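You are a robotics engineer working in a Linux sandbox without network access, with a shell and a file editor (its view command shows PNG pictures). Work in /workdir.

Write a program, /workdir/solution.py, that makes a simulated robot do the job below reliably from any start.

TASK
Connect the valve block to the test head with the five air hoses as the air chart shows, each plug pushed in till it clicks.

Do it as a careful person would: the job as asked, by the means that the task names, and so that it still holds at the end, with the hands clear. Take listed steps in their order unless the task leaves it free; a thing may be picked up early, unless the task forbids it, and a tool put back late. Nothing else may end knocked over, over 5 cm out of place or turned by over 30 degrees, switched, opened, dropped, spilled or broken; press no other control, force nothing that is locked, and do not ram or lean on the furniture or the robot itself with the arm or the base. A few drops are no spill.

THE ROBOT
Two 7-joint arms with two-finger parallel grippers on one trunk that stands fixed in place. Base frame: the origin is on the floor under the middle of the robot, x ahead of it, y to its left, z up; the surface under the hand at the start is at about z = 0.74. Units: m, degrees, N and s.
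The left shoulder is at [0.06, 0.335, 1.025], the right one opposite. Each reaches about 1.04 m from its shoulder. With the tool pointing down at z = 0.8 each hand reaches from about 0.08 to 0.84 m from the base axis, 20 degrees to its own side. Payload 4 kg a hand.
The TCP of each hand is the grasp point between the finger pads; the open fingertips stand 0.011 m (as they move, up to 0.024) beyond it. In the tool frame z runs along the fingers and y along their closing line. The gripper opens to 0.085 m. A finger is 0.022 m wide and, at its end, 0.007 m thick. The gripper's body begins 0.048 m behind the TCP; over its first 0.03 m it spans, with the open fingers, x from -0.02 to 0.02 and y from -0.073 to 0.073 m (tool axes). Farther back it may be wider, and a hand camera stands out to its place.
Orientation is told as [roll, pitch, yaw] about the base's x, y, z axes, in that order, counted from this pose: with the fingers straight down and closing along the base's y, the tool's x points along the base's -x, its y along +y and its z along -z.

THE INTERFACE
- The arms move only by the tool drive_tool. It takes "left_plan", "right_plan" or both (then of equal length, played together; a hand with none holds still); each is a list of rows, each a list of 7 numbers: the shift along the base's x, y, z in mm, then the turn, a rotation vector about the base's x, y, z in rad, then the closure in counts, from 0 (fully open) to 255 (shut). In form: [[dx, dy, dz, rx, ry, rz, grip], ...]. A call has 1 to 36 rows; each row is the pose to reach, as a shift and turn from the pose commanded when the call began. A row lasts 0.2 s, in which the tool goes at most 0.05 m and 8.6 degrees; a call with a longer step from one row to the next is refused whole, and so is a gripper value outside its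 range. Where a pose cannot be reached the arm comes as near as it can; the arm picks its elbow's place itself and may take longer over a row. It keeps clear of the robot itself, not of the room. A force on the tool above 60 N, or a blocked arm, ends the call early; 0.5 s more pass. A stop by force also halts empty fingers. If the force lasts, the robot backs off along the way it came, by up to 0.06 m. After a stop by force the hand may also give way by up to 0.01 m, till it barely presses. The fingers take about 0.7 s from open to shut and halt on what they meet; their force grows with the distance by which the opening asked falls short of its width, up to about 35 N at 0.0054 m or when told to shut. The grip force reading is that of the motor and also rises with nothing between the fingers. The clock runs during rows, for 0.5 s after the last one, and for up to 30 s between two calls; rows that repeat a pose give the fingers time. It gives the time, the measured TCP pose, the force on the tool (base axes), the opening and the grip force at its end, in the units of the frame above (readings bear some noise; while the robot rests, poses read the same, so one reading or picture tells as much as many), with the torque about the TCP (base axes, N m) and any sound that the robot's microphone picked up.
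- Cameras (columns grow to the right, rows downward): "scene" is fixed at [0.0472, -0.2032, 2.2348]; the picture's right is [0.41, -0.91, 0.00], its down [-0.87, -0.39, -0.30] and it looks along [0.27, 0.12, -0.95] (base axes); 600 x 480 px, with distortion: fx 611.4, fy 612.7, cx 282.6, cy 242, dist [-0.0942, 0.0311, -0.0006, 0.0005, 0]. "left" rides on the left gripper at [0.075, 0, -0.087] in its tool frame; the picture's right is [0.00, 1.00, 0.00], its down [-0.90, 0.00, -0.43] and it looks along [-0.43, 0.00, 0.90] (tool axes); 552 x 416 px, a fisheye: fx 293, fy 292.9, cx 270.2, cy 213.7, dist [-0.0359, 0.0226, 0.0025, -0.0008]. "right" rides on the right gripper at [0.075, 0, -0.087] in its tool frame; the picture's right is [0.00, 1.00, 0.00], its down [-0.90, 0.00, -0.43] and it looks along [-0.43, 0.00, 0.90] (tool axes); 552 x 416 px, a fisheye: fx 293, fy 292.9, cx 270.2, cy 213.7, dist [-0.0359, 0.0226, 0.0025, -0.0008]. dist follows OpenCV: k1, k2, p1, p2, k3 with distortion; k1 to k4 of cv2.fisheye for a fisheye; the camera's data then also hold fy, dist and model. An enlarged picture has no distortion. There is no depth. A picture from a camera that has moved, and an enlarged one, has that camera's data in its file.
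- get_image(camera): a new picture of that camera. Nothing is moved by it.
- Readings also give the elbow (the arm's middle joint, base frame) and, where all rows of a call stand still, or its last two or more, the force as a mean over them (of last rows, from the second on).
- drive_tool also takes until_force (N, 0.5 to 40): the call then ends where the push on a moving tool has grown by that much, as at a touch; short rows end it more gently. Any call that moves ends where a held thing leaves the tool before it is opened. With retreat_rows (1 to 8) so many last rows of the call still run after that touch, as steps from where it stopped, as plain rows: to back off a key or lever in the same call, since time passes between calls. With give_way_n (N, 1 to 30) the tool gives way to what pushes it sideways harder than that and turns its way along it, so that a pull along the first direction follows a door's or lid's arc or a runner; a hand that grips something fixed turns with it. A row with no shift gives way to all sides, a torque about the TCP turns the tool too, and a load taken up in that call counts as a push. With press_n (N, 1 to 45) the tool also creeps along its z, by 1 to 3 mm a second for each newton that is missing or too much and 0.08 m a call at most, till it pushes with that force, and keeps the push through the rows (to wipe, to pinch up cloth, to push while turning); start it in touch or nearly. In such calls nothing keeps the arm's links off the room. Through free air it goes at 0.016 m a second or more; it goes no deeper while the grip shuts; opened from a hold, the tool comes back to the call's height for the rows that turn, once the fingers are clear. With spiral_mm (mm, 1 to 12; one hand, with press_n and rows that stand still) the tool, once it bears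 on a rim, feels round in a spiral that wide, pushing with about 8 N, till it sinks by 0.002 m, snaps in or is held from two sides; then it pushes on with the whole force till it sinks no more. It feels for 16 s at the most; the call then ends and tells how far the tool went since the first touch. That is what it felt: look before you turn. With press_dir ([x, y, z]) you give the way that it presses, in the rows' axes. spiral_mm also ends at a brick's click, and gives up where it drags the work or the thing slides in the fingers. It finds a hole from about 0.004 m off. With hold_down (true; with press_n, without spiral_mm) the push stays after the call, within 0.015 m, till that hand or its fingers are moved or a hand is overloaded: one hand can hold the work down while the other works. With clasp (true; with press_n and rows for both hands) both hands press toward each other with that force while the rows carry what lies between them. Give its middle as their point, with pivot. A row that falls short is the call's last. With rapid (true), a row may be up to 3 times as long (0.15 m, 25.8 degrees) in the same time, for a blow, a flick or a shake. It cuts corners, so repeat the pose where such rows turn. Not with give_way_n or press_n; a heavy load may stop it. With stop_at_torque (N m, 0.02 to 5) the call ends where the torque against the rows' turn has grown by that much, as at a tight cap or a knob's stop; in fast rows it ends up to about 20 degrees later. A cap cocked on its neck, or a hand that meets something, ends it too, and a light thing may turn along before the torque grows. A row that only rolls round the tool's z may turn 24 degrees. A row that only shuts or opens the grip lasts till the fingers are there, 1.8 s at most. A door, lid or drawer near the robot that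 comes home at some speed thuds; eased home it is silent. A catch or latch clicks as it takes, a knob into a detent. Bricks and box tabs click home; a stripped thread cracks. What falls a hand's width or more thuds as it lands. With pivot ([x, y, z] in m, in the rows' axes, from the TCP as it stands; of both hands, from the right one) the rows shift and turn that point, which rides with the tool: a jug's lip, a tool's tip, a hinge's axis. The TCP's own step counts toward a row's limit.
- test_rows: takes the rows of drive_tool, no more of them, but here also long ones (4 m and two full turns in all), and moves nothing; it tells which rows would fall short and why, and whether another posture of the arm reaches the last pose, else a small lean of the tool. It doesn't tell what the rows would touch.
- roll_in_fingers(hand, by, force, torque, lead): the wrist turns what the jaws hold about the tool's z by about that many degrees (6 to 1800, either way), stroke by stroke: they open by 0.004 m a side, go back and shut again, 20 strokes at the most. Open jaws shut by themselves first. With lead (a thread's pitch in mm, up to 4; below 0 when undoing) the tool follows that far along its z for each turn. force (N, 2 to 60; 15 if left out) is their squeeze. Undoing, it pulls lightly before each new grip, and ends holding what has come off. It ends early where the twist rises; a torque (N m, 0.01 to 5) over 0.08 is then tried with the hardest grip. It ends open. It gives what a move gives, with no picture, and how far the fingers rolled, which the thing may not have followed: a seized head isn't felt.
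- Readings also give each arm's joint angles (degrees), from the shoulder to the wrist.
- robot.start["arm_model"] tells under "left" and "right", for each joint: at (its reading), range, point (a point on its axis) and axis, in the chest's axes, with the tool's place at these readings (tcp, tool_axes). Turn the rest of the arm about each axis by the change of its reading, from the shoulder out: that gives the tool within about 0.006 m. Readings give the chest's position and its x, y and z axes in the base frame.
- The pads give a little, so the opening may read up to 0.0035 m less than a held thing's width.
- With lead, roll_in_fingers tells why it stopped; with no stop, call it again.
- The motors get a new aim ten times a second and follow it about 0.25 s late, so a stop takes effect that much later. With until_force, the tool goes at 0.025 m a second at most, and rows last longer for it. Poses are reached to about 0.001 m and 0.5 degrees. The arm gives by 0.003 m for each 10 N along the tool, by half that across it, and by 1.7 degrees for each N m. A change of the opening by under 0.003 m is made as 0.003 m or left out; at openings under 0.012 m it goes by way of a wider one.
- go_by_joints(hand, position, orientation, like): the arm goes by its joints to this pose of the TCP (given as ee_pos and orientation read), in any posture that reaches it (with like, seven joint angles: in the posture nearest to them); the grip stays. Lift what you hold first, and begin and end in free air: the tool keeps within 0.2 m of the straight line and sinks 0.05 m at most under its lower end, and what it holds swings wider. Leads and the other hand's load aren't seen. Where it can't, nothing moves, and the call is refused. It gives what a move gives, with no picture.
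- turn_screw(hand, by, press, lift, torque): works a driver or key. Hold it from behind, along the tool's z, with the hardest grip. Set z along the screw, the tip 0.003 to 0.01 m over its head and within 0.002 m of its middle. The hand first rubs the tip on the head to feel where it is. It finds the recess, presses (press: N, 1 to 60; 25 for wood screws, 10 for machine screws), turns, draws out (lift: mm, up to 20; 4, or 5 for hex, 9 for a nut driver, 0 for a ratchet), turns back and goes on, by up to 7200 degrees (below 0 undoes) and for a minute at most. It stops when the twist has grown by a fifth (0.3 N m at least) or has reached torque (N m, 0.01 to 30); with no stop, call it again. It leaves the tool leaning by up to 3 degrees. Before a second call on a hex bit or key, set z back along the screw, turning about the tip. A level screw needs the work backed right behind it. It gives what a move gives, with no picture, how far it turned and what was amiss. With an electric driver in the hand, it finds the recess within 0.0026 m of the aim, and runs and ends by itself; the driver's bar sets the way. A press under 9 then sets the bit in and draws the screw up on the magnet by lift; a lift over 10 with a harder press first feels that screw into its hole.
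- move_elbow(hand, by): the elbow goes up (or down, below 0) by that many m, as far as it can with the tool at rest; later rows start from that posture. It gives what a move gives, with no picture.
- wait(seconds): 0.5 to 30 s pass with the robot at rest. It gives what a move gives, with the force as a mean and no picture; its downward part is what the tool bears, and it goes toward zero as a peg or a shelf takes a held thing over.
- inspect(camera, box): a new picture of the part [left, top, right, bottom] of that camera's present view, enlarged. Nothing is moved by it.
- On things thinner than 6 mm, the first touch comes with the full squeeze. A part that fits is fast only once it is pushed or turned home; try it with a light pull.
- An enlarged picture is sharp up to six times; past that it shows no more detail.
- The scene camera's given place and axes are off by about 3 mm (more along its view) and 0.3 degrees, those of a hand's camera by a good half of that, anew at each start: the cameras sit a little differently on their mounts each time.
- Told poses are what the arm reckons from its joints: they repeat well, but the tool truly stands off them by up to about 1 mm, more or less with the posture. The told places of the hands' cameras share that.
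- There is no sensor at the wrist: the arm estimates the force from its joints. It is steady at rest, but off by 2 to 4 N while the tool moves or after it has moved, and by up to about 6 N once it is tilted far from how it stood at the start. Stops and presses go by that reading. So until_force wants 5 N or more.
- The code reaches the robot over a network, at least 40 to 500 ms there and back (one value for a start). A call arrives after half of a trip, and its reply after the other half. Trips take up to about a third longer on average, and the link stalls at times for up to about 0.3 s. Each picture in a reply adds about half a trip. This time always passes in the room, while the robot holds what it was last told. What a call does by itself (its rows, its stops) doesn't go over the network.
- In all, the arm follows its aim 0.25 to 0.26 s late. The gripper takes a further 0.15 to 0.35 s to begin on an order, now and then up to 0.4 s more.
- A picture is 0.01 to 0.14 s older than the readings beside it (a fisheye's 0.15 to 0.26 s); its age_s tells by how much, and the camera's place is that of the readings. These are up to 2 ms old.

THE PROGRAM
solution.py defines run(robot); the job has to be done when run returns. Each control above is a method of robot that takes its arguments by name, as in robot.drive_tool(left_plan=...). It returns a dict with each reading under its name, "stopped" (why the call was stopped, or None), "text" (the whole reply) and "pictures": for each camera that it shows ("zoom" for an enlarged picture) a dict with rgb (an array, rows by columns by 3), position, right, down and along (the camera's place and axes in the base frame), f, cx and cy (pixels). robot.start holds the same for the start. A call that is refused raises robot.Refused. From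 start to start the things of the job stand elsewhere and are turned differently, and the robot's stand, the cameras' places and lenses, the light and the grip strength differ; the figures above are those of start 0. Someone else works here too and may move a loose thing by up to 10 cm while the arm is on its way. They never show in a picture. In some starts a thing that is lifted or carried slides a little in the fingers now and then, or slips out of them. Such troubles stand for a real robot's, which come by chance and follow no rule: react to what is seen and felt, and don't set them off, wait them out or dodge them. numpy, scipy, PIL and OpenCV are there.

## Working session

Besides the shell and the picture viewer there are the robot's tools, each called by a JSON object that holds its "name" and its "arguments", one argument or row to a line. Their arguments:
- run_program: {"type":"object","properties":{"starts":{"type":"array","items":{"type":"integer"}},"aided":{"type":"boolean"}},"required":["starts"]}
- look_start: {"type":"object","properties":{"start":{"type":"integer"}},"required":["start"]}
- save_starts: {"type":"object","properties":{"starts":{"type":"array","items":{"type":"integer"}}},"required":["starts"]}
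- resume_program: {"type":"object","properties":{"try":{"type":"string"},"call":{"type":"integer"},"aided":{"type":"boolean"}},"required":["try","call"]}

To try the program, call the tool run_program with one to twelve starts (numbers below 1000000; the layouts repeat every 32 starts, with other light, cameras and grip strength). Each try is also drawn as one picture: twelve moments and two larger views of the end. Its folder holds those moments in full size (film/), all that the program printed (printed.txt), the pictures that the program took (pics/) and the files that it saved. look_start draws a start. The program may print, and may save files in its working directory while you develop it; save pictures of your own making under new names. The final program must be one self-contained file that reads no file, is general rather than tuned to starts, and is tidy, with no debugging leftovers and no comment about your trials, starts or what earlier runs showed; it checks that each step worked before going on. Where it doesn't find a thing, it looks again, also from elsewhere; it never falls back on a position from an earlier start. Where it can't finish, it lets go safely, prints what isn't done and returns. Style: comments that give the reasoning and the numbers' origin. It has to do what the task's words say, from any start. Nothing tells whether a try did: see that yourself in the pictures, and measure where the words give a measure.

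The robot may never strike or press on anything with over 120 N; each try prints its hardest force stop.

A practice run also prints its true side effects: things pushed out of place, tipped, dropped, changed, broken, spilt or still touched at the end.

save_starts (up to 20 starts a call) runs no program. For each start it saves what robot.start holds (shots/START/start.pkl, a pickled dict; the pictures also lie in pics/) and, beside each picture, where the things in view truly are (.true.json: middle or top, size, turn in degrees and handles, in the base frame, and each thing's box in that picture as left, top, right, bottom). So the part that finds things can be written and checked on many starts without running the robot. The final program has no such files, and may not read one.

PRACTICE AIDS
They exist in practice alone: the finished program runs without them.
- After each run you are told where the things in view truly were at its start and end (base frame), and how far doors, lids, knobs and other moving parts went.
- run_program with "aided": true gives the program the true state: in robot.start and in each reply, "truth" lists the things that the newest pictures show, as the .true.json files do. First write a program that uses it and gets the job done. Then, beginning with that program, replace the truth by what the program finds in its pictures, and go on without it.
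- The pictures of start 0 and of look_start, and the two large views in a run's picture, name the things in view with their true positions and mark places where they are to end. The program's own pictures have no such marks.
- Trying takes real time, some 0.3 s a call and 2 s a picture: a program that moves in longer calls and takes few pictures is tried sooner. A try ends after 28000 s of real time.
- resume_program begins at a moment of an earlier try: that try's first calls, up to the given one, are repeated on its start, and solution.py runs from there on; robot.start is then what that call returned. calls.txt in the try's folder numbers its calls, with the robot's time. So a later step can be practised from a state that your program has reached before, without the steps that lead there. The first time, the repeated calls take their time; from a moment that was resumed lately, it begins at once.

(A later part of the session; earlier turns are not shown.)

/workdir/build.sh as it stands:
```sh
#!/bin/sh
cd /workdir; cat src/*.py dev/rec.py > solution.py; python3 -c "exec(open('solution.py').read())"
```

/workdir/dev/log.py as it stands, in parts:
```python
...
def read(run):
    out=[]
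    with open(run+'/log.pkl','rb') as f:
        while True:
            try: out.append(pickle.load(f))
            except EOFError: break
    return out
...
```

```bash
cd /workdir; sed -n 118,172p src/60_job.py; cat src/35_plug.py; cat dev/rec.py dev/log.py dev/replay.py
```

```text
        poses = {hand: self.arms.pose(hand) for hand in hands}
        low = {hand: [pose.at_height(self.height(hand, self.TRAVEL))] for hand, pose in poses.items()
               if pose.position[2] < self.height(hand, self.TRAVEL - 0.005)}
        if low:
            self.arms.move(low)

    def go_to_survey(self, shift=(0.0, 0.0)):
        """From here the two cameras see the bench from its front edge to the ports."""
        self.rise()
        self.arms.grip = {hand: OPEN for hand in HANDS}
        paths = {hand: [Pose([self.middle[0] - 0.15 + shift[0], self.middle[1] + SIDE[hand] * (0.23 + shift[1]),
                              self.height(hand, 0.3)])] for hand in HANDS}
        self.arms.move(paths)
        if self.unwind():
            self.arms.move(paths)

    def survey(self):
        """The present Layout; where a plug doesn't show, more pictures are taken from elsewhere."""
        views = []
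        connected = [colour for colour in COLOURS if colour not in dict(self.missing())]
        for shift in ((0.0, 0.0), (0.07, -0.12), (-0.05, 0.14)):
            self.go_to_survey(shift)
            views += [self.arms.look(hand) for hand in HANDS]
            bench = BenchMap(views, self.rows, self.middle[2] - PORT_HEIGHT, self.seated, connected)
            layout = Layout(bench, self.rows, self.chart, self.seated)
            if not layout.unseen and all(None not in plugs.values() for plugs in layout.plugs.values()):
                break
        return layout

    # ---- gripping ----

    def grip_pose(self, hand, point, yaw, opening):
        """The pose that grips what lies at this point, with the fingertips just off the bench."""
        foot = point * [1, 1, 0] + self.height(hand, 0.0) * UP
        lean = least_lean(hand, foot, yaw) or 0.0
        # A hose is so thin that the fingertips must all but touch the bench.
        gap = max(0.0015 if opening == GRIP_OPENING else 0.0002, (opening / 2 + FINGER_THICKNESS) * abs(lean))
        axis = Pose(foot + SLEEVE_RADIUS * UP, self.arms.wrist_yaw(hand, yaw), 0.0, lean)
        return axis.backed(FINGERTIP + gap - SLEEVE_RADIUS)

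    def approach(self, poses):
        """Takes the working hands to these poses from above, and an idle one out of their way."""
        paths = {}
        for hand in HANDS:
            idle = Pose([self.middle[0] - 0.17, self.middle[1] + SIDE[hand] * 0.45, self.height(hand, 0.3)])
            goal = poses.get(hand, idle)
            paths[hand] = [goal.at_height(max(goal.position[2], self.height(hand, self.TRAVEL + 0.05))), goal]
        self.arms.move(paths)

    def look_at_plugs(self, colour, plugs):
        """Measures each plug from where the hand will come, so that its height doesn't matter."""
        poses = {}
        for hand, plug in plugs.items():
            pose = self.grip_pose(hand, plug.point, plug.yaw, GRIP_OPENING).backed(0.125).moved(MOUNT[0] * plug.axis)
            while fixture_gap(self.rows, self.seated, placed(GRIPPER, pose.position - FINGERTIP * UP, plug.yaw)).min() < 0.012:


# ======================================================================== a plug from close by

def paint(view, colour):
    """How strongly each pixel has this colour. It mixes linearly, so its edges lie true."""
    rgb = cv2.GaussianBlur(view.rgb, (0, 0), 1.5) / view.balance
    hue, chroma = hue_and_chroma(rgb, 0.0001)
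    strength = chroma * rgb.max(-1)
    if colour == "white":
        # The root lifts the white sleeve's dim sides above their shadow.
        return (10 * np.sqrt(np.maximum(rgb.min(-1) - strength, 0.75 * np.median(rgb)))).astype(np.float32)
    return (strength * ramp(hue_gap(hue, colour), 45, 20)).astype(np.float32)


def plug_points(pose, shape):
    """Points given as (from the tip, leftward, up) on a plug with pose (x, y, z, yaw, pitch)."""
    yaw, pitch = pose[3:]
    axes = np.array([-heading(yaw, pitch), heading(yaw + np.pi / 2), heading(yaw, pitch + np.pi / 2)])
    return pose[:3] + (shape - [GRIP_AT, 0, 0]) @ axes


def sleeve_outline(view, pose, colour):
    """Points of the sleeve (plug frame) on its outline in this picture, and the outward normals."""
    turn = np.linspace(0, 2 * np.pi, 40, endpoint=False)
    shape = np.vstack([np.column_stack([np.full(40, s), r * np.cos(turn), r * np.sin(turn)]) for s, r in
                       ((HEX_END, 0.007), (HEX_END + 0.001, SLEEVE_RADIUS), (SLEEVE_END, SLEEVE_RADIUS),
                        (PLUG_END, TAPER_RADIUS))])
    pixels = view.project(plug_points(pose, shape))
    ring = cv2.convexHull(pixels.astype(np.float32), returnPoints=False).ravel()
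    ring = np.r_[ring, ring[0]]
    run = arc_lengths(pixels[ring])
    at = (np.arange(100) + 0.5) / 100 * run[-1]
    points = np.column_stack([np.interp(at, run, shape[ring, k]) for k in range(3)])
    normals = unit(np.diff(pixels[ring], axis=0))[np.searchsorted(run, at) - 1] @ [[0, -1], [1, 0]]
    normals *= np.sign(np.sum(normals * (view.project(plug_points(pose, points)) - pixels.mean(0))))
    # The colour goes on where the hose leaves the sleeve, and white goes on in the steel hex.
    keep = (points[:, 0] < SLEEVE_END + 0.001) | (abs(points[:, 1]) > HOSE_RADIUS + 0.0003)
    if colour == "white":
        keep &= points[:, 0] > HEX_END + 0.002
    return points[keep], normals[keep]


def fit_plug(views, colour, guess, spread, search):
    """Fits the sleeve's outline to enlarged pictures; the score is the share that lies on edges.

    spread tells how far (x, y, z, yaw, pitch) may be off the guess; search lists rough offsets to try.
    """
    images = [paint(view, colour) for view in views]
    start = np.r_[guess.point, guess.yaw, guess.pitch]
    scales = [view.focal[0] / np.linalg.norm(guess.point - view.position) for view in views]

    def across(k, pose, outline, steps):
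        pixels = views[k].project(plug_points(pose, outline[0]))
        lines = (pixels[:, None] + scales[k] * steps[:, None] * outline[1][:, None]).astype(np.float32)
        return pixels, cv2.remap(images[k], lines[..., 0], lines[..., 1], cv2.INTER_LINEAR, None, cv2.BORDER_REPLICATE)

    outline = sleeve_outline(views[-1], start, colour)
    steps = np.array([-0.003, -0.0015, 0.0015, 0.003])
    pose = max((start + offset for offset in search),
               key=lambda p: (across(-1, p, outline, steps)[1] @ [1, 1, -1, -1]).sum())
    for reach in (0.003, 0.002, 0.001, 0.001):
        steps, edges, total = np.arange(-reach, reach, 0.0001), [], 0
        for k, view in enumerate(views):
            outline = sleeve_outline(view, pose, colour)
            pixels, profiles = across(k, pose, outline, steps)
            fall = -ndimage.gaussian_filter1d(profiles, 2, order=1, mode="nearest")
            # A true edge loses a good part of the sleeve's colour within half a millimetre.
            contrast = np.median(across(k, pose, outline, np.array([-0.003, 0.003]))[1] @ [1, -1])
            found = fall.max(1) > max(0.02 * contrast, 0.4)
            # The sleeve's facets make edges too: take the outermost of the strong ones.
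            strong = (fall > 0.5 * fall.max(1, keepdims=True)) & (fall == ndimage.maximum_filter1d(fall, 5))
            last = np.where(strong, steps, -1).max(1, keepdims=True)
            offsets = np.array([peak_at(line, steps) for line in (fall * (steps > last - 0.00025))[found]]).reshape(-1, 1)
            edges.append((outline[0][found], outline[1][found], pixels[found] + scales[k] * offsets * outline[1][found]))
            total += len(found)

        def misses(p):
            return np.concatenate([np.sum((view.project(plug_points(p, points)) - pixels) * normals, 1) / scale
                                   for view, scale, (points, normals, pixels) in zip(views, scales, edges)])

        # Edge errors of 0.15 mm are usual, but neighbouring points share theirs; stray edges count less.
        pose = optimize.least_squares(lambda p: np.r_[np.arcsinh(misses(p) / 0.0003), (p - start) / spread], pose,
                                      x_scale=spread).x
    return Plug(pose[:3], *pose[3:], score=np.sum(abs(misses(pose)) < 0.0004) / total)


def grid(*ranges):
    return np.stack(np.meshgrid(*ranges, indexing="ij"), -1).reshape(-1, len(ranges))


def fit_lying_plug(views, colour, guess):
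    """A plug on the bench, or on a hose there, up to 12 mm and 15 degrees off the guess."""
    shifts = np.arange(-0.012, 0.0121, 0.002)
    return fit_plug(views, colour, guess, np.array([0.01, 0.01, 0.0003, 0.3, 0.01]),
                    grid(shifts, shifts, [0.0], np.radians([-15, -7.5, 0, 7.5, 15]), [0.0]))


def fit_seated_plug(view, colour, guess):
    """A plug in a port: it may stand out by up to its nipple's length, and has 2 degrees of play."""
    search = np.outer(np.arange(-NIPPLE_END, 0.002, 0.001), [*guess.axis, 0.0, 0.0])
    return fit_plug([view], colour, guess, np.array([0.01, 0.001, 0.0002, 0.04, 0.01]), search)


# ---------------- development only ----------------
import pickle as _pk, time as _time, traceback as _tb
class Recorder:
    def __init__(s, robot):
        s._r = robot; s.start = robot.start; s.Refused = robot.Refused; s.tag = ''
        s._f = open('log.pkl', 'wb'); s._put('start', {}, robot.start); s.n = 0
    def _put(s, name, kw, rep):
        rep = dict(rep)
        if rep.get('pictures'):
            rep['pictures'] = {k: {**p, 'rgb': cv2.imencode('.png', np.ascontiguousarray(p['rgb']))[1]} for k, p in rep['pictures'].items()}
        _pk.dump((name, kw, rep, s.tag), s._f); s._f.flush()
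    def __getattr__(s, name):
        f = getattr(s._r, name)
        def g(**kw):
            try:
                rep = f(**kw)
            except s.Refused as e:
                s._put(name, kw, {'refused': str(e)}); raise
            s.n += 1; s._put(name, kw, rep); s.last = rep
            return rep
        return g
_run = run
def run(robot):
    np.set_printoptions(precision=4, suppress=True, linewidth=200)
    t = _time.process_time()
    _run(Recorder(robot))
    print('cpu', round(_time.process_time() - t, 1))
_ROBOT=[None]
_Rec=Recorder
class Recorder(_Rec):
    def __init__(s,robot): _Rec.__init__(s,robot); _ROBOT[0]=s
Job.MAX_ROUNDS=34
def note(*a, layout=None, shift=None):
    r=_ROBOT[0]
    txt=' '.join(np.array2string(x,precision=1) if isinstance(x,np.ndarray) else '%.3g'%x if isinstance(x,float) else 'shift %s %s g%.2f at %s yaw %.0f by %s turn %.0f o%.0f'%(x.colour,x.grip.hand,x.gain,x.grip.point[:2].round(3),np.degrees(x.grip.yaw),x.move[:2].round(3),np.degrees(x.turn),1000*x.grip.opening) if isinstance(x,Shift) else str(x) for x in a)
    with open('notes.txt','a') as f: f.write(f'[{r.n}] {txt}\n')
    if layout is not None:
        M=layout.bench; PAL={'red':(0,0,255),'yellow':(0,220,255),'green':(0,200,0),'blue':(255,120,0),'white':(255,255,255)}
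        im=np.zeros(M.seen.shape+(3,),np.float32); im[M.seen]=70; im[M.clutter]=(90,0,90)
        for c in COLOURS: im=im*(1-M.maps[c][...,None])+M.maps[c][...,None]*np.array(PAL[c])
        im=im.astype(np.uint8); im[M.hanging&(im.max(-1)<100)]=(110,110,30)
        px=lambda p:tuple(int(v) for v in M.cell(p)[::-1])
        for h in layout.hoses.values():
            im[M.cell(h.curve)]=0
            for p in h.plugs:
                if p: cv2.line(im,px(p.at(0.046)),px(p.at(-0.01)),(255,0,255),1)
        if shift:
            pts=np.array([px(layout.on_bench(z)) for z in shift.outcome]); cv2.polylines(im,[pts],False,PAL[shift.colour],1)
            for e in (0,-1): cv2.circle(im,tuple(map(int,pts[e])),6,PAL[shift.colour],1)
            cv2.arrowedLine(im,px(shift.grip.point),px(shift.grip.point+shift.move),(255,0,255),2)
        im=im[::-1,::-1][35:290,50:-50].copy(); cv2.putText(im,f'{r.n} {txt}'[:48],(5,20),0,0.6,(255,255,0),1); cv2.imwrite('map_%03d.png'%r.n,im)
        _pk.dump((layout.chains,shift and (shift.colour,flat(shift.grip.point),flat(shift.move),shift.turn,shift.grip.opening,shift.outcome)),open('chains_%03d.pkl'%r.n,'wb'))
_print=print
def print(*a):
    if _ROBOT[0] is not None: note('PRINT',*a)
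    _print(*a)

def true_hold(colour,pose):
    P=[t for t in _ROBOT[0].last.get('truth',[]) if t['name']==colour+' hose plug']
    P=sorted(P,key=lambda t:np.linalg.norm(np.array(t['centre'])-pose.position))[:1]
    return ' '.join('%s tilt %.0f yaw %s'%(np.round(1000*pose.rotation.inv().apply(np.array(t['centre'])-pose.position),1),t.get('tilt',0)-90+np.degrees(pose.angles[1]),t['yaw']) for t in P)
import pickle, cv2, numpy as np, glob
def read(run):
    out=[]
    with open(run+'/log.pkl','rb') as f:
        while True:
            try: out.append(pickle.load(f))
            except EOFError: break
    return out
def decode(rep):
    rep=dict(rep)
    if rep.get('pictures'):
        rep['pictures']={k:{**p,'rgb':cv2.imdecode(p['rgb'],-1)} for k,p in rep['pictures'].items()}
    return rep
def source():
    return ''.join(open(f).read() for f in sorted(glob.glob('/workdir/src/*.py')))
import sys,glob,os,pickle; sys.path.insert(0,'/workdir/dev'); sys.path.insert(0,'/workdir')
from log import *
from mont import mont
def note(*a,**k): pass
def true_hold(*a): return ''
exec(source())
np.set_printoptions(precision=3,suppress=True,linewidth=200)
class Replay:
    class Refused(Exception): pass
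    def __init__(s,L): s.L=L; s.i=0; s.start=decode(L[0][2])
    def __getattr__(s,name):
        def g(**kw):
            s.i+=1; n,_,r,_=s.L[s.i]; assert n==name,(s.i,n,name); return decode(r)
        return g
CHART={'red':{'left':0,'right':1},'yellow':{'left':1,'right':3},'blue':{'left':2,'right':0},'white':{'left':3,'right':4},'green':{'left':4,'right':2}}
class Past:
    def __init__(s,d):
        s.d=d; s.L=read(d); r=Replay(s.L); s.job=job=Job(r); c=d+'/setup.pkl'
        if os.path.exists(c):
            job.arms.mount,job.arms.balance,rows=pickle.load(open(c,'rb'))
            job.rows={h:Row(m,y) for h,(m,y) in rows.items()}; job.rows['left'].boxes=VALVE_BLOCK; job.rows['right'].boxes=TEST_HEAD
            job.middle=np.mean([row.middle for row in job.rows.values()],0); job.floor={h:row.middle[2]-PORT_HEIGHT for h,row in job.rows.items()}
        else:
            job.rise(); job.unwind(); job.calibrate(); job.measure_ports(job.find_fixtures())
            pickle.dump((job.arms.mount,job.arms.balance,{h:(w.middle,w.yaw) for h,w in job.rows.items()}),open(c,'wb'))
        job.chart=CHART
        s.surveys=[int(f[-7:-4]) for f in sorted(glob.glob(d+'/map_*.png'))]
    def view(s,i):
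        n,kw,r,_=s.L[i]; return s.job.arms.view(kw['camera'],list(decode(r)['pictures'].values())[0])
    def seated(s,i):
        out=set()
        for l in s.L[max(0,i-2):i+1]:
            for t in l[2].get('truth',[]):
                if t['name'].endswith('plug'):
                    c=t['name'].split()[0]
                    for h in HANDS:
                        if np.linalg.norm(s.job.port(c,h)-[0.01,0,0]-t['centre'])<0.008: out.add((h,CHART[c][h]))
        return out
    def layout(s,i=None):
        i=i or s.surveys[0]; job=s.job; job.seated=s.seated(i)
        idx=[i-1,i]
        while s.L[idx[0]-2][0]=='get_image' and s.L[idx[0]-3][0]=='get_image': idx=[idx[0]-3,idx[0]-2]+idx
        connected=[c for c in COLOURS if c not in dict(job.missing())]
        return Layout(BenchMap([s.view(k) for k in idx],job.rows,job.middle[2]-PORT_HEIGHT,job.seated,connected),job.rows,CHART,job.seated)
RUNS={k:'runs/017_start%d'%k for k in (0,2,12,13,14,15,16,17,18,19)}
RUNS.update({k:'runs/015_start%d'%k for k in range(6,12)}); RUNS.update({k:'runs/014_start%d'%k for k in (3,4,5)})
PAL={'red':(0,0,255),'yellow':(0,220,255),'green':(0,200,0),'blue':(255,120,0),'white':(255,255,255)}
def render(Y,txt=''):
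    M=Y.bench; im=np.zeros(M.seen.shape+(3,),np.float32); im[M.seen]=70; im[M.clutter]=(90,0,90)
    for c in COLOURS: im=im*(1-M.maps[c][...,None])+M.maps[c][...,None]*np.array(PAL[c])
    return im.astype(np.uint8)
def px(Y,p): c=Y.bench.cell(p); return (int(c[1]),int(c[0]))
def finish(im,txt):
    im=im[::-1,::-1][35:290,50:-50].copy(); cv2.putText(im,txt,(5,20),0,0.6,(255,255,0),1); return im
```

```bash
cd /workdir; cat src/40_plan.py
```

```text
# ======================================================================== where the hands may grip

GRIP_OPENING = 0.024                            # 4 mm to spare on each side of a sleeve
HOSE_OPENING = 0.017
MOST_LEAN = np.radians(13)                      # with more, the upper pad misses a sleeve's middle
PAD_HALF, FINGER_THICKNESS = 0.011, 0.007
# The nearly shut gripper in slices: height above the fingertips, reach toward the plug's tip,
# reach toward the hose (where the camera stands out), half width.
SLICES = [(0.0, 0.011, 0.011, 0.019), (0.03, 0.011, 0.011, 0.021), (0.041, 0.02, 0.02, 0.033),
          (0.051, 0.02, 0.02, 0.043), (0.072, 0.02, 0.02, 0.06), (0.093, 0.02, 0.02, 0.066),
          (0.099, -0.055, 0.098, 0.023), (0.112, 0.038, 0.038, 0.04), (0.16, 0.047, 0.1, 0.05), (0.22, 0.05, 0.05, 0.05)]
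GRIPPER = np.array([[a, b, height] for height, ahead, behind, half in SLICES
                    for a in (ahead, -behind) for b in (-half, 0.0, half)])
# The bench that is free for laying plugs down, from the middle between the two rows of ports.
FRONT_LIMIT, SIDE_LIMIT = -0.285, 0.56


def placed(shape, points, yaws):
    """A shape given as (ahead, leftward[, up]), set at each of the points with each one's yaw."""
    flat = np.multiply.outer(np.exp(1j * np.asarray(yaws)), shape[:, 0] + 1j * shape[:, 1])
    up = shape[:, 2] if shape.shape[1] > 2 else 0.0
    return np.asarray(points)[..., None, :] + np.stack([flat.real, flat.imag, 0 * flat.real + up], -1)


def fixture_gap(rows, seated, points):
    """Distance of points from the fixtures, their couplers and the seated plugs."""
    gap = np.inf
    for hand, row in rows.items():
        local = row.local(points)
        boxes = [(near, far, 0.0, half, -PORT_HEIGHT, top - PORT_HEIGHT) for near, far, half, top in row.boxes]
        boxes += [(0.0, COUPLER_LENGTH, 0.0, 2 * PORT_PITCH + COUPLER_RADIUS, -COUPLER_RADIUS, COUPLER_RADIUS)]
        boxes += [(-0.045, 0.0, (2 - port) * PORT_PITCH, SLEEVE_RADIUS, -SLEEVE_RADIUS, SLEEVE_RADIUS)
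                  for side, port in seated if side == hand]
        for near, far, aside, half, low, high in boxes:
            outside = np.maximum([near, aside - half, low] - local, local - [far, aside + half, high])
            gap = np.minimum(gap, np.linalg.norm(np.maximum(outside, 0), axis=-1))
    return gap


def wrist_room(hand, points, yaws, lean):
    """How far the wrist stays outside the elbow's limit with the fingertips at these points."""
    up = placed(np.array([[0.0, -np.sin(lean), np.cos(lean)]]), np.zeros(3), yaws)[..., 0, :]
    return np.linalg.norm(points + (FINGERTIP + WRIST) * up - SHOULDER * [1, SIDE[hand], 1], axis=-1) - NEAREST


def outward(hand, yaws):
    """Degrees by which that wrist must turn outward to get to these yaws; it has -20 to 284."""
    return np.degrees(SIDE[hand] * Arms.wrist_yaw(hand, yaws))


def least_lean(hand, point, yaw):
    """The roll about a plug's axis that lets the hand reach it close to its shoulder; None if none does."""
    leans = sorted(np.linspace(-MOST_LEAN, MOST_LEAN, 27), key=abs)
    return next((lean for lean in leans if wrist_room(hand, point, yaw, lean) > 0), None)


def hanging_curve(first, second):
    """About where a hose lies once it joins these two ports: a Bezier loop of its length."""
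    t = np.linspace(0, 1, 150)[:, None]
    a, b = (port - [PLUG_END - NIPPLE_END, 0, 0] for port in (first, second))

    def loop(depth):
        return a + (b - a) * t * t * (3 - 2 * t) - 3 * t * (1 - t) * [depth, 0, 0]

    return loop(min(np.arange(0.05, 0.35, 0.005), key=lambda d: abs(arc_lengths(loop(d))[-1] - HOSE_LENGTH)))


# ======================================================================== how a hose follows a hand

# A hose with its plugs is taken as a springy chain that rubs on the bench; places are x + iy.
# Its stiffness (m^2) and friction (per m), in units of a plug's friction, are fitted to pictures
# of moved hoses, which the chain then foretells to about 1 cm.
LINKS, STIFFNESS, HOSE_FRICTION = 14, 0.03, 4.0
RAISED = 0.15                                   # this much on each side of a lifting hand rubs less
END = {"left": 0, "right": -1}


def flat(points):
    return np.asarray(points)[..., 0] + 1j * np.asarray(points)[..., 1]


def settle(chains, friction, held=(), places=None):
    """Where the chains come to rest when their held nodes go to these places.

    It is the least sum of bending energy and friction work, found by reweighted least squares.
    """
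    lengths, aims = abs(np.diff(chains)), chains.copy()
    aims[:, held] = places
    state = np.column_stack([chains[:, 0].real, chains[:, 0].imag, np.unwrap(np.angle(np.diff(chains)))])
    bends = np.diff(np.eye(LINKS + 2)[2:], axis=0)
    spring, behind = STIFFNESS / lengths.mean() * bends.T @ bends, np.tri(LINKS + 1, LINKS, -1)
    for creep in (0.01, 0.004, 0.002, 0.001, 0.0005, None):
        links = lengths * np.exp(1j * state[:, 2:])
        nodes = flat(state)[:, None] + links @ behind.T
        if creep is None:
            return nodes
        weights = friction / np.maximum(abs(nodes - aims), creep)
        weights[:, held] = 1e5
        slopes = np.concatenate([np.broadcast_to([1, 1j], (*nodes.shape, 2)), 1j * links[:, None] * behind], -1)
        weighted = (slopes.conj() * weights[..., None]).transpose(0, 2, 1)
        pull = (weighted @ (nodes - aims)[..., None]).real + (state @ spring)[..., None]
        state = state - np.linalg.solve((weighted @ slopes).real + spring, pull)[..., 0]


def beside(chains, points):
    """For each chain and point: the signed distance (NaN beyond the ends), and the nearest node."""
    nearest = abs(points[:, None] - chains[:, None]).argmin(-1)
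    way = np.take_along_axis(np.gradient(chains, axis=-1), nearest, -1)
    local = (points - np.take_along_axis(chains, nearest, -1)) / way * abs(way)
    beyond = ((nearest == 0) & (local.real < -0.03)) | ((nearest == LINKS) & (local.real > 0.03))
    return np.where(beyond, np.nan, local.imag), nearest


# ======================================================================== what to do next

Grip = namedtuple("Grip", "cost hand point yaw lean opening")
Shift = namedtuple("Shift", "gain colour grip move turn outcome")


def lacking(room, doubt):
    """How likely (0 to 1) there is no room, when it is known to within this doubt."""
    return ramp(room, doubt, -0.5 * doubt)


class Layout:
    """One survey of the bench, what is in the way there, and what would clear it.

    A connected hose hangs as a loop that fences in what lies under it, so plugs that are hard to
    get at are best moved before that. The measure is 'trouble': about 1 for each plug that can't
    be taken at its turn, in the best order of connecting.
    """

    def __init__(self, bench, rows, chart, seated):
        self.bench, self.rows, self.seated = bench, rows, seated
        self.floor = bench.z - 0.006
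        self.loops, self.hoses, self.plugs, self.chains, self.unseen, self.connected = {}, {}, {}, {}, [], []
        for colour, ports in chart.items():
            places = {hand: rows[hand].ports[ports[hand]] for hand in HANDS}
            self.loops[colour] = hanging_curve(*places.values())
            fixed = {hand: place for hand, place in places.items() if (hand, ports[hand]) in seated}
            if len(fixed) == 2:
                self.connected.append(colour)
            elif hose := bench.trace(colour, *fixed.values()):
                self.add(hose, fixed)
            else:
                self.unseen.append(colour)
        self.loose = list(self.hoses)
        self.rooms = {colour: self.distances(bench.maps[colour] > 0.5) for colour in self.loose}
        self.hanging_room = self.distances(bench.hanging | (sum(bench.maps[c] for c in self.unseen) > 0.5))
        self.clutter_room = self.distances(bench.clutter)
        self.under = {(a, b): a != b and bench.lies_under(self.hoses[a], self.hoses[b])
                      for a in self.loose for b in self.loose}
        self.orders = np.array(list(permutations(range(len(self.loose)))))
        self.costs = np.zeros((len(self.loose),) * 2)
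        for k, colour in enumerate(self.loose):
            self.costs[k], self.costs[:, k] = (c[0] for c in self.costs_of(colour, self.chains[colour][None], 0.0))

    def add(self, hose, fixed):
        """Notes a traced hose, whose seated end (if any) is its last, from its left end to its right."""
        if "left" in fixed or (not fixed and hose.curve[-1, 1] > hose.curve[0, 1]):
            hose = Hose(hose.colour, hose.curve[::-1], hose.plugs[::-1])
        plugs = {hand: hose.plugs[END[hand]] for hand in HANDS if hand not in fixed}
        ends = {hand: flat(place) - (GRIP_AT - NIPPLE_END) for hand, place in fixed.items()}
        hidden = max(HOSE_LENGTH - arc_lengths(hose.curve)[-1], 0) / max(list(plugs.values()).count(None), 1)
        for hand, plug in plugs.items():
            # A hidden plug lies straight on from where its hose is last seen.
            curve = hose.curve[::int(SIDE[hand])]
            ends[hand] = flat(plug.point if plug else curve[0] + (hidden + PLUG_END - GRIP_AT) * unit(curve[0] - curve[10]))
        line = np.r_[ends["left"], flat(hose.curve), ends["right"]]
        run = np.r_[0, np.cumsum(abs(np.diff(line)))]
        self.chains[hose.colour] = np.interp(np.linspace(0, run[-1], LINKS + 1), run, line)
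        self.hoses[hose.colour], self.plugs[hose.colour] = hose, plugs

    # ---- room for the hands ----

    def distances(self, taken):
        """Each cell's distance from those that are taken, or from the map's far edge."""
        return ndimage.distance_transform_edt(np.pad(~taken[:-1], ((0, 1), (0, 0)))) * self.bench.STEP

    def on_bench(self, places):
        return np.stack([np.real(places), np.imag(places), np.full(np.shape(places), self.floor)], -1)

    def finger_room(self, distances, places, yaws, opening=GRIP_OPENING):
        """Least distance (by that map) from where the fingers come down and close, less a millimetre."""
        inner = SLEEVE_RADIUS if opening == GRIP_OPENING else HOSE_RADIUS
        across = np.linspace(inner + 0.002, opening / 2 + FINGER_THICKNESS, 4)
        shape = grid(np.linspace(-PAD_HALF, PAD_HALF, 5), np.r_[-across, across])
        distances = distances[self.bench.cell(placed(shape, self.on_bench(places), yaws))]
        # Below zero it counts how much of the footprint is taken, to tell bad from worse.
        return distances.min(-1) - 0.001 - 0.01 * np.mean(distances == 0, -1)

    def body_room(self, places, yaws):
        """Least distance, less 4 mm, of the gripper from fixtures and other bulky things."""
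        points = self.on_bench(places)
        gap = fixture_gap(self.rows, self.seated, placed(GRIPPER, points, yaws)).min(-1)
        behind = self.bench.middle[0] + 0.02 - points[..., 0]       # chart and bin stand behind the ports
        return np.minimum(np.minimum(gap, behind), self.clutter_room[self.bench.cell(points)] - 0.05) - 0.004

    def loop_gap(self, colour, places):
        """How far places lie outside the loop that this hose makes once connected; below 0 inside."""
        loop = flat(self.loops[colour][::4])
        nearest = loop[abs(places[..., None] - loop).argmin(-1)]
        return np.copysign(abs(places - nearest), ((places - nearest) / (nearest - loop.mean())).real)

    def plug_rooms(self, colour, hand, chains):
        """For that plug with its hose lying as these chains: its places and yaws, the room that
        the fixtures, the loops and the arm's limits leave, and the room from each loose hose."""
        end, plug = END[hand], self.plugs[colour][hand]
        places, now = chains[:, end], self.chains[colour]
        yaws = np.angle(places - chains[:, end + int(SIDE[hand])])
        if plug:
            yaws += plug.yaw - np.angle(now[end] - now[end + int(SIDE[hand])])
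        points = self.on_bench(places)
        rooms = [self.body_room(places, yaws), self.finger_room(self.hanging_room, places, yaws),
                 np.maximum(*(wrist_room(hand, points, yaws, lean) for lean in (-MOST_LEAN, MOST_LEAN))),
                 0.001 * (110 - abs(outward(hand, yaws) - 90))]
        if plug is None:
            rooms.append(abs(places - now[end]) - 0.04)
        if len(self.plugs[colour]) == 2:                            # both hands work at once
            rooms.append((chains[:, 0] - chains[:, -1]).imag - 0.27)
        return places, yaws, np.min(rooms, 0), {other: self.finger_room(distances, places, yaws)
                                                for other, distances in self.rooms.items() if other != colour}

    def can_take(self, colour):
        """Whether this hose's loose plugs can be gripped cleanly as they lie."""
        rooms = [self.plug_rooms(colour, hand, self.chains[colour][None])[2:] for hand in self.plugs[colour]]
        return all(min([own, *others.values()]) > 0 for own, others in rooms)

    # ---- the order of connecting ----

    def costs_of(self, colour, chains, travel):
        """With this hose lying as each of the chains (after a hand's travel): the trouble if it is
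        connected before each loose hose, and if after it. Its own place holds what no order helps."""
        k = self.loose.index(colour)
        before, after = np.zeros((2, len(chains), len(self.loose)))
        others = [(j, other) for j, other in enumerate(self.loose) if j != k]
        for hand in self.plugs[colour]:
            places, yaws, own, rooms = self.plug_rooms(colour, hand, chains)
            doubt = 0.001 + 0.03 * travel + 0.12 * abs(places - self.chains[colour][END[hand]])
            # The deeper a plug lies in front of a fixture, the more moves it takes to get it out.
            offset = places - flat(self.bench.middle)
            depth = np.clip(np.minimum(offset.real + 0.07, 0.29 - abs(offset.imag)), 0, 0.1)
            before[:, k] += lacking(own, doubt) * (1 + 4 * depth)
            for other in self.connected:
                before[:, k] += 0.15 * lacking(self.loop_gap(other, places), doubt)
            for j, other in others:
                before[:, j] += 0.8 * lacking(rooms[other], doubt)
                # Loops hang within 15 mm of their forecast, and the fingers need 15 more.
                after[:, j] += 0.7 * lacking(self.loop_gap(other, places) - 0.025, doubt + 0.015)
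        after[:, k] = before[:, k]
        # Points 5 mm apart along the hose and its plugs, with its radius there.
        shares = np.linspace(-0.75, LINKS + 0.75, 125)
        link = np.clip(shares.astype(int), 0, LINKS - 1)
        line = chains[:, link] + (shares - link) * np.diff(chains)[:, link]
        radius = np.where(abs(shares - LINKS / 2) > LINKS / 2 - 0.3, SLEEVE_RADIUS, HOSE_RADIUS)
        for j, other in others:
            # A hose that is drawn from under another one takes that along; all else equal, far ones go first.
            nearer = self.chains[other].real.mean() - chains.real.mean(-1)
            before[:, j] += 0.4 * self.under[colour, other] + 0.3 * np.maximum(nearer, 0)
            after[:, j] += 0.4 * self.under[other, colour] + 0.3 * np.maximum(-nearer, 0)
            for hand in self.plugs[other]:
                place, yaw, _, rooms = self.plug_rooms(other, hand, self.chains[other][None])
                before[:, j] += 0.7 * lacking(self.loop_gap(colour, place) - 0.025, 0.016)
                local = (line - place) * np.exp(-1j * yaw)
                room = np.maximum(abs(local.real) - PAD_HALF, abs(local.imag) - GRIP_OPENING / 2 - FINGER_THICKNESS)
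                room = (room - radius).min(-1) - 0.001 if np.any(travel) else rooms[colour]
                after[:, j] += 0.8 * lacking(room, 0.001 + 0.08 * travel)
        return before, after

    def troubles(self, costs):
        """The trouble of each order, given the costs of each hose going before each other one."""
        turn = np.argsort(self.orders)
        return np.einsum("...ab,oab->...o", costs, turn[:, :, None] <= turn[:, None])

    def next_hose(self, setbacks):
        """The hose that is best connected now; None if none can be taken."""
        troubles = self.troubles(self.costs)
        ready = [(troubles[self.orders[:, 0] == k].min() + 0.15 * setbacks[colour] + len(self.plugs[colour]), colour)
                 for k, colour in enumerate(self.loose) if self.can_take(colour)]
        return min(ready)[1] if ready else None

    # ---- moving a hose aside ----

    def grips(self, colour, tried):
        """The best place to grip each link of this hose. Places listed in 'tried' count as worse."""
        chain, curve = self.chains[colour], flat(self.hoses[colour].curve)
        taken = np.min([self.hanging_room, *(room for other, room in self.rooms.items() if other != colour)], 0)
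        options = [(flat(plug.point), plug.yaw, GRIP_OPENING) for plug in self.plugs[colour].values() if plug]
        options += [(curve[i], np.angle(curve[i + 4] - curve[i - 4]), HOSE_OPENING) for i in range(6, len(curve) - 6, 2)]
        best = {}
        for place, along, opening in options:
            link, point = int(abs(chain[1:] + chain[:-1] - 2 * place).argmin()), self.on_bench(place)
            hand = HANDS[2 * link >= LINKS]
            room = self.finger_room(taken, place, along, opening)
            # Fingers that stand on a neighbour still reach a plug, but not a thin hose.
            cost = (0.15 * ramp(room, 0.004, 0.0) + (60 if opening == GRIP_OPENING else 300) * max(-room, 0)
                    + 0.5 * (self.bench.maps[colour][self.bench.cell(point)] < 0.5)
                    + 0.3 * sum(abs(place - other) < 0.02 for other in tried))
            for yaw in sorted((along, along + np.pi), key=lambda y: abs(outward(hand, y) - 90)):
                lean = least_lean(hand, point, yaw)
                if lean is None or (lean and opening == HOSE_OPENING) or abs(outward(hand, yaw) - 132) > 152:
                    continue
                if self.body_room(place, yaw) > 0 and (link not in best or cost < best[link].cost):
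                    best[link] = Grip(cost, hand, point, yaw, lean, opening)
        return best

    def swept(self, colour, chains, place):
        """The area (m^2) through which this hose, lifted at that place, would push other hoses."""
        now, area = self.chains[colour], np.zeros(len(chains))
        for other in self.loose:
            if other != colour and not self.under[other, colour]:   # it rides over those below it
                (start,), (nearest,) = beside(now[None], self.chains[other])
                pushed = -beside(chains, self.chains[other])[0] * np.sign(start) + 2 * HOSE_RADIUS
                low = 1.0 if self.under[colour, other] else ramp(abs(now[nearest] - place), 0.03, RAISED)
                area += np.nansum(np.maximum(pushed, 0) * low, -1) * HOSE_LENGTH / LINKS
        return area

    def shifts(self, colour, link, grip, caution):
        """Tries straight moves from this grip in steps of 2 cm, and returns the best as a Shift."""
        now, hand, place = self.chains[colour], grip.hand, flat(grip.point)
        bearings = np.radians([0, 15, 30, 55, 90, 125, 150, 165])
        bearings, rates = grid(np.r_[bearings, bearings + np.pi], np.radians([-4, 0, 4])).T
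        steps = np.arange(1, 12)[:, None]
        moves, turns = 0.02 * steps * np.exp(1j * (grip.yaw + bearings)), steps * rates
        friction = np.r_[1.0, np.full(LINKS - 1, HOSE_FRICTION * HOSE_LENGTH / LINKS), 1.0]
        anchors = [END[side] for side in HANDS if side not in self.plugs[colour]]
        friction[anchors] = 1000.0
        lifted, held = friction * np.clip(abs(now - place) / RAISED, 0.05, 1.0) ** 2, [link, link + 1]
        chains, outcomes = np.tile(now, (len(rates), 1)), []
        for move, turn in zip(moves, turns):
            chains = settle(chains, lifted, held, (place + move)[:, None] + np.outer(np.exp(1j * turn), now[held] - place))
            outcomes.append(settle(chains, friction))
        outcomes = np.array(outcomes)

        points, yaws = self.on_bench(place + moves), grip.yaw + turns
        # Fingers that cross a connected hose drag it along and pull its plug out.
        clearance = min(0.022, self.hanging_room[self.bench.cell(grip.point)] - 0.003)
        allowed = ((self.body_room(place + moves, yaws) > -0.001) & (self.hanging_room[self.bench.cell(points)] > clearance)
                   & (wrist_room(hand, points, yaws, grip.lean) > -0.002) & (SIDE[hand] * (points - self.bench.middle)[..., 1] > -0.2)
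                   & (abs(outward(hand, grip.yaw) + SIDE[hand] * np.degrees(turns) - 132) < 152))
        for anchor in anchors:
            allowed &= abs(place + moves - now[anchor]) < abs(anchor % (LINKS + 1) - link) * HOSE_LENGTH / LINKS - 0.04
        offsets, start = outcomes - flat(self.bench.middle), now - flat(self.bench.middle)
        allowed &= np.all((offsets.real > np.minimum(FRONT_LIMIT, start.real - 0.005))
                          & (abs(offsets.imag) < np.maximum(SIDE_LIMIT, abs(start.imag) + 0.005)), -1)
        # A plug that slides on the bench shoves what it runs into, or is turned aside by it.
        bumps = np.zeros(moves.shape)
        for end in (END[side] for side in self.plugs[colour]):
            if abs(now[end] - place) > 0.05:
                path = np.concatenate([np.full((1, len(rates)), now[end]), outcomes[..., end]])
                tips = self.on_bench(path + np.diff(path, axis=0, prepend=path[:1]) / -2)
                for other in self.rooms.keys() - {colour}:
                    near = self.rooms[other][self.bench.cell(tips)] < 0.01
                    bumps += (0.1 if self.under[other, colour] else 0.25) * np.maximum.accumulate(near[1:] & ~near[:-1])
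                bumps += 0.25 * np.maximum.accumulate(fixture_gap(self.rows, self.seated, tips[1:] + 0.005 * UP) < 0.015)
        allowed = np.logical_and.accumulate(allowed)
        if not allowed.any():
            return None
        moves, turns, outcomes = moves[allowed], turns[allowed], outcomes[allowed]
        k, costs = self.loose.index(colour), np.tile(self.costs, (len(moves), 1, 1))
        costs[:, k], costs[:, :, k] = self.costs_of(colour, outcomes, abs(moves))
        risks = 0.6 * abs(moves) + bumps[allowed] + 150 * self.swept(colour, outcomes, place)
        gains = self.troubles(self.costs).min() - self.troubles(costs).min(-1) - grip.cost - caution * risks
        best = gains.argmax()
        return Shift(gains[best], colour, grip, self.on_bench(moves[best]) * [1, 1, 0], turns[best], outcomes[best])

    def best_shift(self, tried, caution=1.0):
        """The Shift that lessens the trouble most for its risk; None if nothing can be moved."""
        # Only hoses that have a part in the best order's trouble are worth moving.
        turn = np.argsort(self.orders[self.troubles(self.costs).argmin()])
        costs = self.costs * (turn[:, None] <= turn)
        parts = np.maximum(costs.max(0), costs.max(1))
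        shifts = [self.shifts(colour, link, grip, caution) for colour, part in zip(self.loose, parts) if part > 0.25
                  for link, grip in self.grips(colour, tried[colour]).items()]
        return max(filter(None, shifts), key=lambda shift: shift.gain, default=None)
```

```bash
cd /workdir; cat src/30_map.py; cat t13.py; ls runs
```

```text
# ======================================================================== the hoses on the bench

def colour_maps(rgb, bench):
    """For each hose colour, how surely (0 to 1) each pixel has it, given the bench's colour."""
    rgb = rgb / bench
    hue, chroma = hue_and_chroma(rgb, 0.12)             # hoses 0.5 to 0.8, the bench below 0.1
    # The limits lie about half way between bench and hose, so that blur doesn't widen a hose.
    limits = {"red": 0.42, "yellow": 0.38, "green": 0.28, "blue": 0.35}
    maps = {name: ramp(chroma, 0.6 * half, 1.4 * half) * ramp(hue_gap(hue, name), 32, 18)
            for name, half in limits.items()}
    maps["white"] = ramp(rgb.min(-1), 1.08, 1.3) * ramp(chroma, 0.3, 0.2)
    return {name: m.astype(np.float32) for name, m in maps.items()}


def bench_colour(rgb, usable, window):
    """The bare bench's colour at each pixel: medians over a window wider than hoses and plugs."""
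    typical = np.median(rgb[usable], 0)
    level = np.where(usable, (rgb / typical).mean(-1), 1.0)
    shrink = max(1, window // 15)
    small = np.clip(128 * level[::shrink, ::shrink], 0, 255).astype(np.uint8)
    smooth = cv2.GaussianBlur(cv2.medianBlur(small, 15).astype(np.float32), (0, 0), 1) / 128
    # Shadows must not make the lit bench beside them look white.
    return np.maximum(cv2.resize(smooth, level.shape[::-1]), 0.9)[..., None] * typical


def arc_lengths(curve):
    return np.r_[0, np.cumsum(np.linalg.norm(np.diff(curve, axis=0), axis=1))]


class Plug:
    """A plug's place: the point on its axis where it is gripped, and where its tip points."""

    def __init__(self, point, yaw, pitch=0.0, score=1.0):
        self.point, self.yaw, self.pitch, self.score = np.array(point, float), float(yaw), float(pitch), score
        self.axis = heading(yaw, pitch)

    def at(self, from_tip):
        return self.point + np.multiply.outer(GRIP_AT - np.asarray(from_tip), self.axis)


class Hose:
    """A hose on the map: its curve, and at each end of that the loose plug or None."""

    def __init__(self, colour, curve, plugs):
        self.colour, self.curve, self.plugs = colour, curve, plugs


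class BenchMap:
    """The bench from above, put together from the hand cameras' wide pictures."""

    STEP = 0.0015

    def __init__(self, views, rows, bench_z, seated, connected):
        self.z = bench_z + 0.006                        # between a hose's top and a plug's axis
        self.middle = np.mean([row.middle for row in rows.values()], 0)
        self.origin = self.middle[:2] - [0.39, 0.63]
        cells = np.indices((int(0.51 / self.STEP), int(1.26 / self.STEP))).transpose(1, 2, 0)
        self.points = self.place(cells)
        self.maps = {name: np.zeros(cells.shape[:2], np.float32) for name in COLOURS}
        self.clutter = np.zeros(cells.shape[:2], bool)
        nearest = np.full(cells.shape[:2], np.inf)
        ahead = self.points[..., 0] - self.middle[0]
        # Connected hoses slope down from the ports, so they are mapped on such a slope as well.
        slope = self.points + np.interp(-ahead, [0.04, 0.24], [PORT_HEIGHT - 0.006, 0.0])[..., None] * UP
        self.hanging = np.zeros(cells.shape[:2], bool)
        for view in views:
            free = self.clear_sight(view, rows, bench_z, seated)
            usable = view.sample(self.points, free) > 0.99
            rgb = view.sample(self.points)
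            bench = bench_colour(rgb, usable & (ahead > -0.3), int(0.06 / self.STEP))
            maps = colour_maps(rgb, bench)
            # Wide patches that aren't bench (the chart, the bin) are no hoses.
            odd = (sum(maps.values()) > 0.4) | ((rgb / np.median(bench, (0, 1))).mean(-1) > 1.35)
            disc = cv2.getStructuringElement(cv2.MORPH_ELLIPSE, (21, 21))
            wide = cv2.morphologyEx((odd & usable & (ahead > 0)).astype(np.uint8), cv2.MORPH_OPEN, disc)
            wide = cv2.dilate(wide, disc) > 0
            distance = np.linalg.norm(self.points - view.position, axis=-1)
            better = usable & (distance < nearest)
            nearest[better] = distance[better]
            self.clutter[better] = wide[better]
            for name in COLOURS:
                self.maps[name][better] = (maps[name] * ~wide)[better]
            raised = colour_maps(view.sample(slope), bench)
            hanging = sum(raised[name] for name in connected) * (view.sample(slope, free) > 0.99) > 0.5
            self.hanging[better] = (hanging & (abs(slope[..., 1] - self.middle[1]) < 0.28) & (abs(ahead + 0.15) < 0.13))[better]
        self.seen = np.isfinite(nearest)

    def place(self, cells):
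        flat = self.origin + np.asarray(cells) * self.STEP
        return np.concatenate([flat, np.full_like(flat[..., :1], self.z)], -1)

    def cell(self, points):
        cells = np.rint((np.asarray(points)[..., :2] - self.origin) / self.STEP).astype(int)
        return tuple(np.moveaxis(np.clip(cells, 0, np.array(self.clutter.shape) - 1), -1, 0))

    def clear_sight(self, view, rows, bench_z, seated):
        """The pixels that aren't taken by the open fingers, the fixtures or seated plugs."""
        height, width = view.rgb.shape[:2]
        v, u = np.indices((height, width))
        free = (np.hypot(u - view.centre[0], v - view.centre[1]) < 280) & (v > 1) & (u > 1) & (u < width - 2)
        aside, below = abs(u - view.centre[0]), v - view.centre[1]
        free &= (below < 24) | ((aside < 72) & (below < 125)) | (aside > 145 + 1.3 * (below - 24))
        free = free.astype(np.uint8)
        low, high = PORT_HEIGHT - COUPLER_RADIUS, PORT_HEIGHT + COUPLER_RADIUS
        for hand, row in rows.items():
            boxes = [(0.0, near, far, half, 0.0, top) for near, far, half, top in row.boxes]
            boxes += [((2 - port) * PORT_PITCH, -0.036 if (hand, port) in seated else 0.0, COUPLER_LENGTH,
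                       COUPLER_RADIUS, low, high) for port in range(5)]
            for aside, near, far, half, foot, top in boxes:
                corners = [row.middle + a * row.inward + b * row.leftward + (bench_z + c - row.middle[2]) * UP
                           for a in (near - 0.002, far) for b in aside + np.linspace(-half, half, 7)
                           for c in (foot, top)]
                cv2.fillConvexPoly(free, cv2.convexHull(np.rint(view.project(corners)).astype(np.int32)), 0)
        return free.astype(np.float32)

    def others(self, colour):
        return np.max([m for name, m in self.maps.items() if name != colour], 0)

    def plug_candidates(self, colour):
        """Places where this colour has a sleeve's shape: a wide end on a thin line."""
        own = self.maps[colour]
        others = np.max([m for name, m in self.maps.items() if name not in (colour, "white")], 0)
        # A sleeve fills more of a 14 mm square than a hose does; try only the fullest places.
        mass = cv2.blur(own, (9, 9))
        cells = np.argwhere((mass > 0.4) & (mass > 0.8 * ndimage.maximum_filter(mass, 13)))
        cells = cells[np.argsort(-mass[tuple(cells.T)])[:1500]]
        points, yaws = self.place(cells), np.radians(np.arange(0, 360, 7.5))

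        def mean(image, start, end, inner, outer, sides=(-1, 1)):
            along, across = np.meshgrid(GRIP_AT - np.arange(start, end, 0.003), np.outer(sides, [inner, outer]))
            shifts = np.multiply.outer(np.exp(1j * yaws), (along + 1j * across).ravel())
            return image[self.cell(points[:, None, None, :2] + np.stack([shifts.real, shifts.imag], -1))].mean(-1)

        score = (np.minimum(*[mean(own, HEX_END + 0.002, SLEEVE_END, 0.004, 0.006, [side]) for side in (-1, 1)])
                 - 0.6 * mean(own, HEX_END, PLUG_END, 0.011, 0.014)
                 - 0.6 * mean(own, PLUG_END + 0.002, PLUG_END + 0.016, 0.0055, 0.008)
                 + 0.4 * mean(np.maximum(own, 0.5 * others), PLUG_END, PLUG_END + 0.025, 0.0, 0.001) - 0.4)
        # Ahead of the sleeve the colour ends; but steel may shine white.
        if colour == "white":
            score -= 0.5 * mean(own, 0.0, NIPPLE_END, 0.0045, 0.007) + 0.3 * mean(own, -0.012, -0.002, 0.0, 0.002)
        else:
            score -= 0.5 * mean(own, 0.007, HEX_END - 0.002, 0.002, 0.006)
        plugs = []
        for i in np.argsort(-score.max(1, initial=-1)):
            if score[i].max() < 0.15 or len(plugs) == 5:
                break
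            if all(np.linalg.norm((points[i] - plug.point)[:2]) > 0.018 for plug in plugs):
                plugs.append(Plug(points[i] + 0.002 * UP, yaws[score[i].argmax()], score=score[i].max()))
        return plugs

    def trace(self, colour, port=None):
        """The hose of this colour with those of its loose plugs that show; None if it isn't seen.

        It is the cheapest path over its own colour from plug to plug. Other hoses and unseen
        cells may hide it, so they cost less than bare bench. If one end sits in a port, the curve
        ends there.
        """
        own = self.maps[colour]
        support = np.maximum(cv2.GaussianBlur(own, (0, 0), 1.0), 0.3 * np.maximum(self.others(colour), ~self.seen))
        cost = 1 / (0.02 + support[::2, ::2] ** 2)
        index = np.arange(cost.size).reshape(cost.shape)
        pairs = [(index[:, 1:], index[:, :-1], 1.0), (index[1:], index[:-1], 1.0),
                 (index[1:, 1:], index[:-1, :-1], 1.414), (index[1:, :-1], index[:-1, 1:], 1.414)]
        a, b = (np.concatenate([pair[k].ravel() for pair in pairs]) for k in (0, 1))
        length = np.concatenate([np.full(pair[0].size, pair[2]) for pair in pairs])
        graph = sparse.csr_matrix((length * (cost.flat[a] + cost.flat[b]) / 2, (a, b)), (cost.size,) * 2)

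        def node(point):
            return index[tuple(c // 2 for c in self.cell(point))]

        def curve_to(end, before):
            nodes = [end]
            while before[nodes[-1]] >= 0:
                nodes.append(before[nodes[-1]])
            curve = self.place(2 * np.column_stack(np.unravel_index(nodes[::-1], cost.shape)))
            return np.vstack([curve[:1], ndimage.gaussian_filter1d(curve, 2, axis=0, mode="nearest")[1:-1], curve[-1:]])

        def leaves(plug, curve):
            return ramp(-unit(curve[min(8, len(curve) - 1)] - curve[0]) @ plug.axis, 0.0, 0.7)

        def far_ends(costs):
            """Some places on the colour, the farthest that it leads to first."""
            reached = np.flatnonzero((costs < 700) & (own[::2, ::2].ravel() > 0.6))
            return reached[np.argsort(-costs[reached])][::max(1, len(reached) // 12)]

        def paths_from(start):
            return csgraph.dijkstra(graph, False, start, True, limit=1500)

        plugs = self.plug_candidates(colour)
        starts = [(node(plug.at(PLUG_END)), plug, plugs[k + 1:]) for k, plug in enumerate(plugs)]
        if port is not None:
            # Seen from the robot's side, the raised hose behind a seated plug lies over this cell.
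            starts = [(node(port - [0.02, 0, 0]), None, plugs)]
        elif not plugs or plugs[0].score < 0.6:
            parts, _ = ndimage.label(own[::2, ::2] > 0.6, np.ones((3, 3)))
            if parts.any():
                inside = np.flatnonzero(parts == 1 + np.bincount(parts.ravel())[1:].argmax())[0]
                starts.append((far_ends(paths_from(inside)[0])[0], None, []))
        best, best_score = None, 0.0
        for start, plug, partners in starts:
            costs, before = paths_from(start)
            for end, other in [(node(p.at(PLUG_END)), p) for p in partners] + [(e, None) for e in far_ends(costs)]:
                curve = curve_to(end, before)
                if len(curve) < 15:
                    continue
                excess = abs(arc_lengths(curve)[-1] - HOSE_LENGTH)
                gaps = np.mean(support[self.cell(curve)] < 0.2) * len(curve) * 2 * self.STEP
                score = 0.5 - (10 if port is None else 4) * gaps + (plug.score * leaves(plug, curve) if plug else 0)
                if other is None:
                    score -= excess
                else:
                    score += other.score * leaves(other, curve[::-1]) - 10 * max(excess - (0.025 if plug else 0.06), 0)
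                if score > best_score:
                    best, best_score = Hose(colour, curve, [plug, other]), score
        return best if best is None or port is None else Hose(colour, best.curve[::-1], best.plugs[::-1])

    def lies_under(self, lower, upper):
        """Whether the first hose's colour gives way to the second's where their curves meet."""
        def with_plugs(hose):
            return np.vstack([hose.curve] + [p.at(np.arange(HEX_END, PLUG_END, 0.003)) for p in hose.plugs if p])

        a, b = with_plugs(lower), with_plugs(upper)
        gaps = np.linalg.norm(a[:, None, :2] - b[:, :2], axis=-1)
        if gaps.min() > 0.0035:
            return False
        hidden = 1 - self.maps[lower.colour][self.cell(a[gaps.min(1) < 0.008])]
        whole = 1 - self.maps[upper.colour][self.cell(b[gaps.min(0) < 0.008])]
        return hidden.sum() > whole.sum() + 0.5
import sys; sys.path.insert(0,'dev')
from log import *
import cv2, numpy as np
L=read(sys.argv[1]); ims=[]
for i in map(int,sys.argv[2:]):
    n,kw,r,_=L[i]; r=decode(r)
    p=list(r['pictures'].values())[0]; im=cv2.resize(p['rgb'],(420,420),interpolation=cv2.INTER_AREA)[...,::-1].copy()
    cv2.putText(im,str(i),(5,20),0,0.7,(0,255,255),2); ims.append(im)
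while len(ims)%4: ims.append(ims[0]*0)
cv2.imwrite('view/m.png',np.vstack([np.hstack(ims[k:k+4]) for k in range(0,len(ims),4)]))
003_start0
004_start0
005_start0
006_start0
007_start0
008_start0
009_start11
010_start0
010_start13
010_start14
010_start16
010_start17
010_start18
010_start4
010_start7
011_start0
012_start0
013_start1
013_start2
013_start3
013_start5
014_start3
014_start4
014_start5
015_start10
015_start11
015_start6
015_start7
015_start8
015_start9
016_start10
017_start0
017_start12
017_start13
017_start14
017_start15
017_start16
017_start17
017_start18
017_start19
017_start2
```

```bash
cd /workdir; ./build.sh; python3 -c "import ast;ast.parse(open('solution.py').read())"; cat dev/show.py; df -h /workdir | tail -1; du -sh runs
```

```text
import sys; sys.path.insert(0,'/workdir/dev')
from log import *
L=read(sys.argv[1]); a=int(sys.argv[2]) if len(sys.argv)>2 else 0; b=int(sys.argv[3]) if len(sys.argv)>3 else len(L)
J='-j' in sys.argv
for i,(n,kw,r,tag) in list(enumerate(L))[a:b]:
    if n in('get_image','inspect'): print(i,n,kw,tag); continue
    k={x:(len(v) if 'plan' in x else v) for x,v in kw.items()}
    print(i,n,k,tag,r.get('time'),'STOP' if r.get('stopped') else '',r.get('stopped') or '',r.get('heard',''),r.get('refused',''),{x:v for x,v in r.items() if not x.startswith(('left_','right_','chest','time','text','pictures','stopped','truth','heard','arm_model','refused'))} or '')
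    for h in ('left','right'):
        if h+'_ee_pos' in r and (n=='start' or h+'_plan' in kw or kw.get('hand')==h): print('     ',h[0],r[h+'_ee_pos'],r[h+'_orientation'],'F',r[h+'_force'],'w',r[h+'_width'],r[h+'_joint angles'] if J else '')
/dev/vda        252G  2.6G   79G   4% /
1.2G	runs
```

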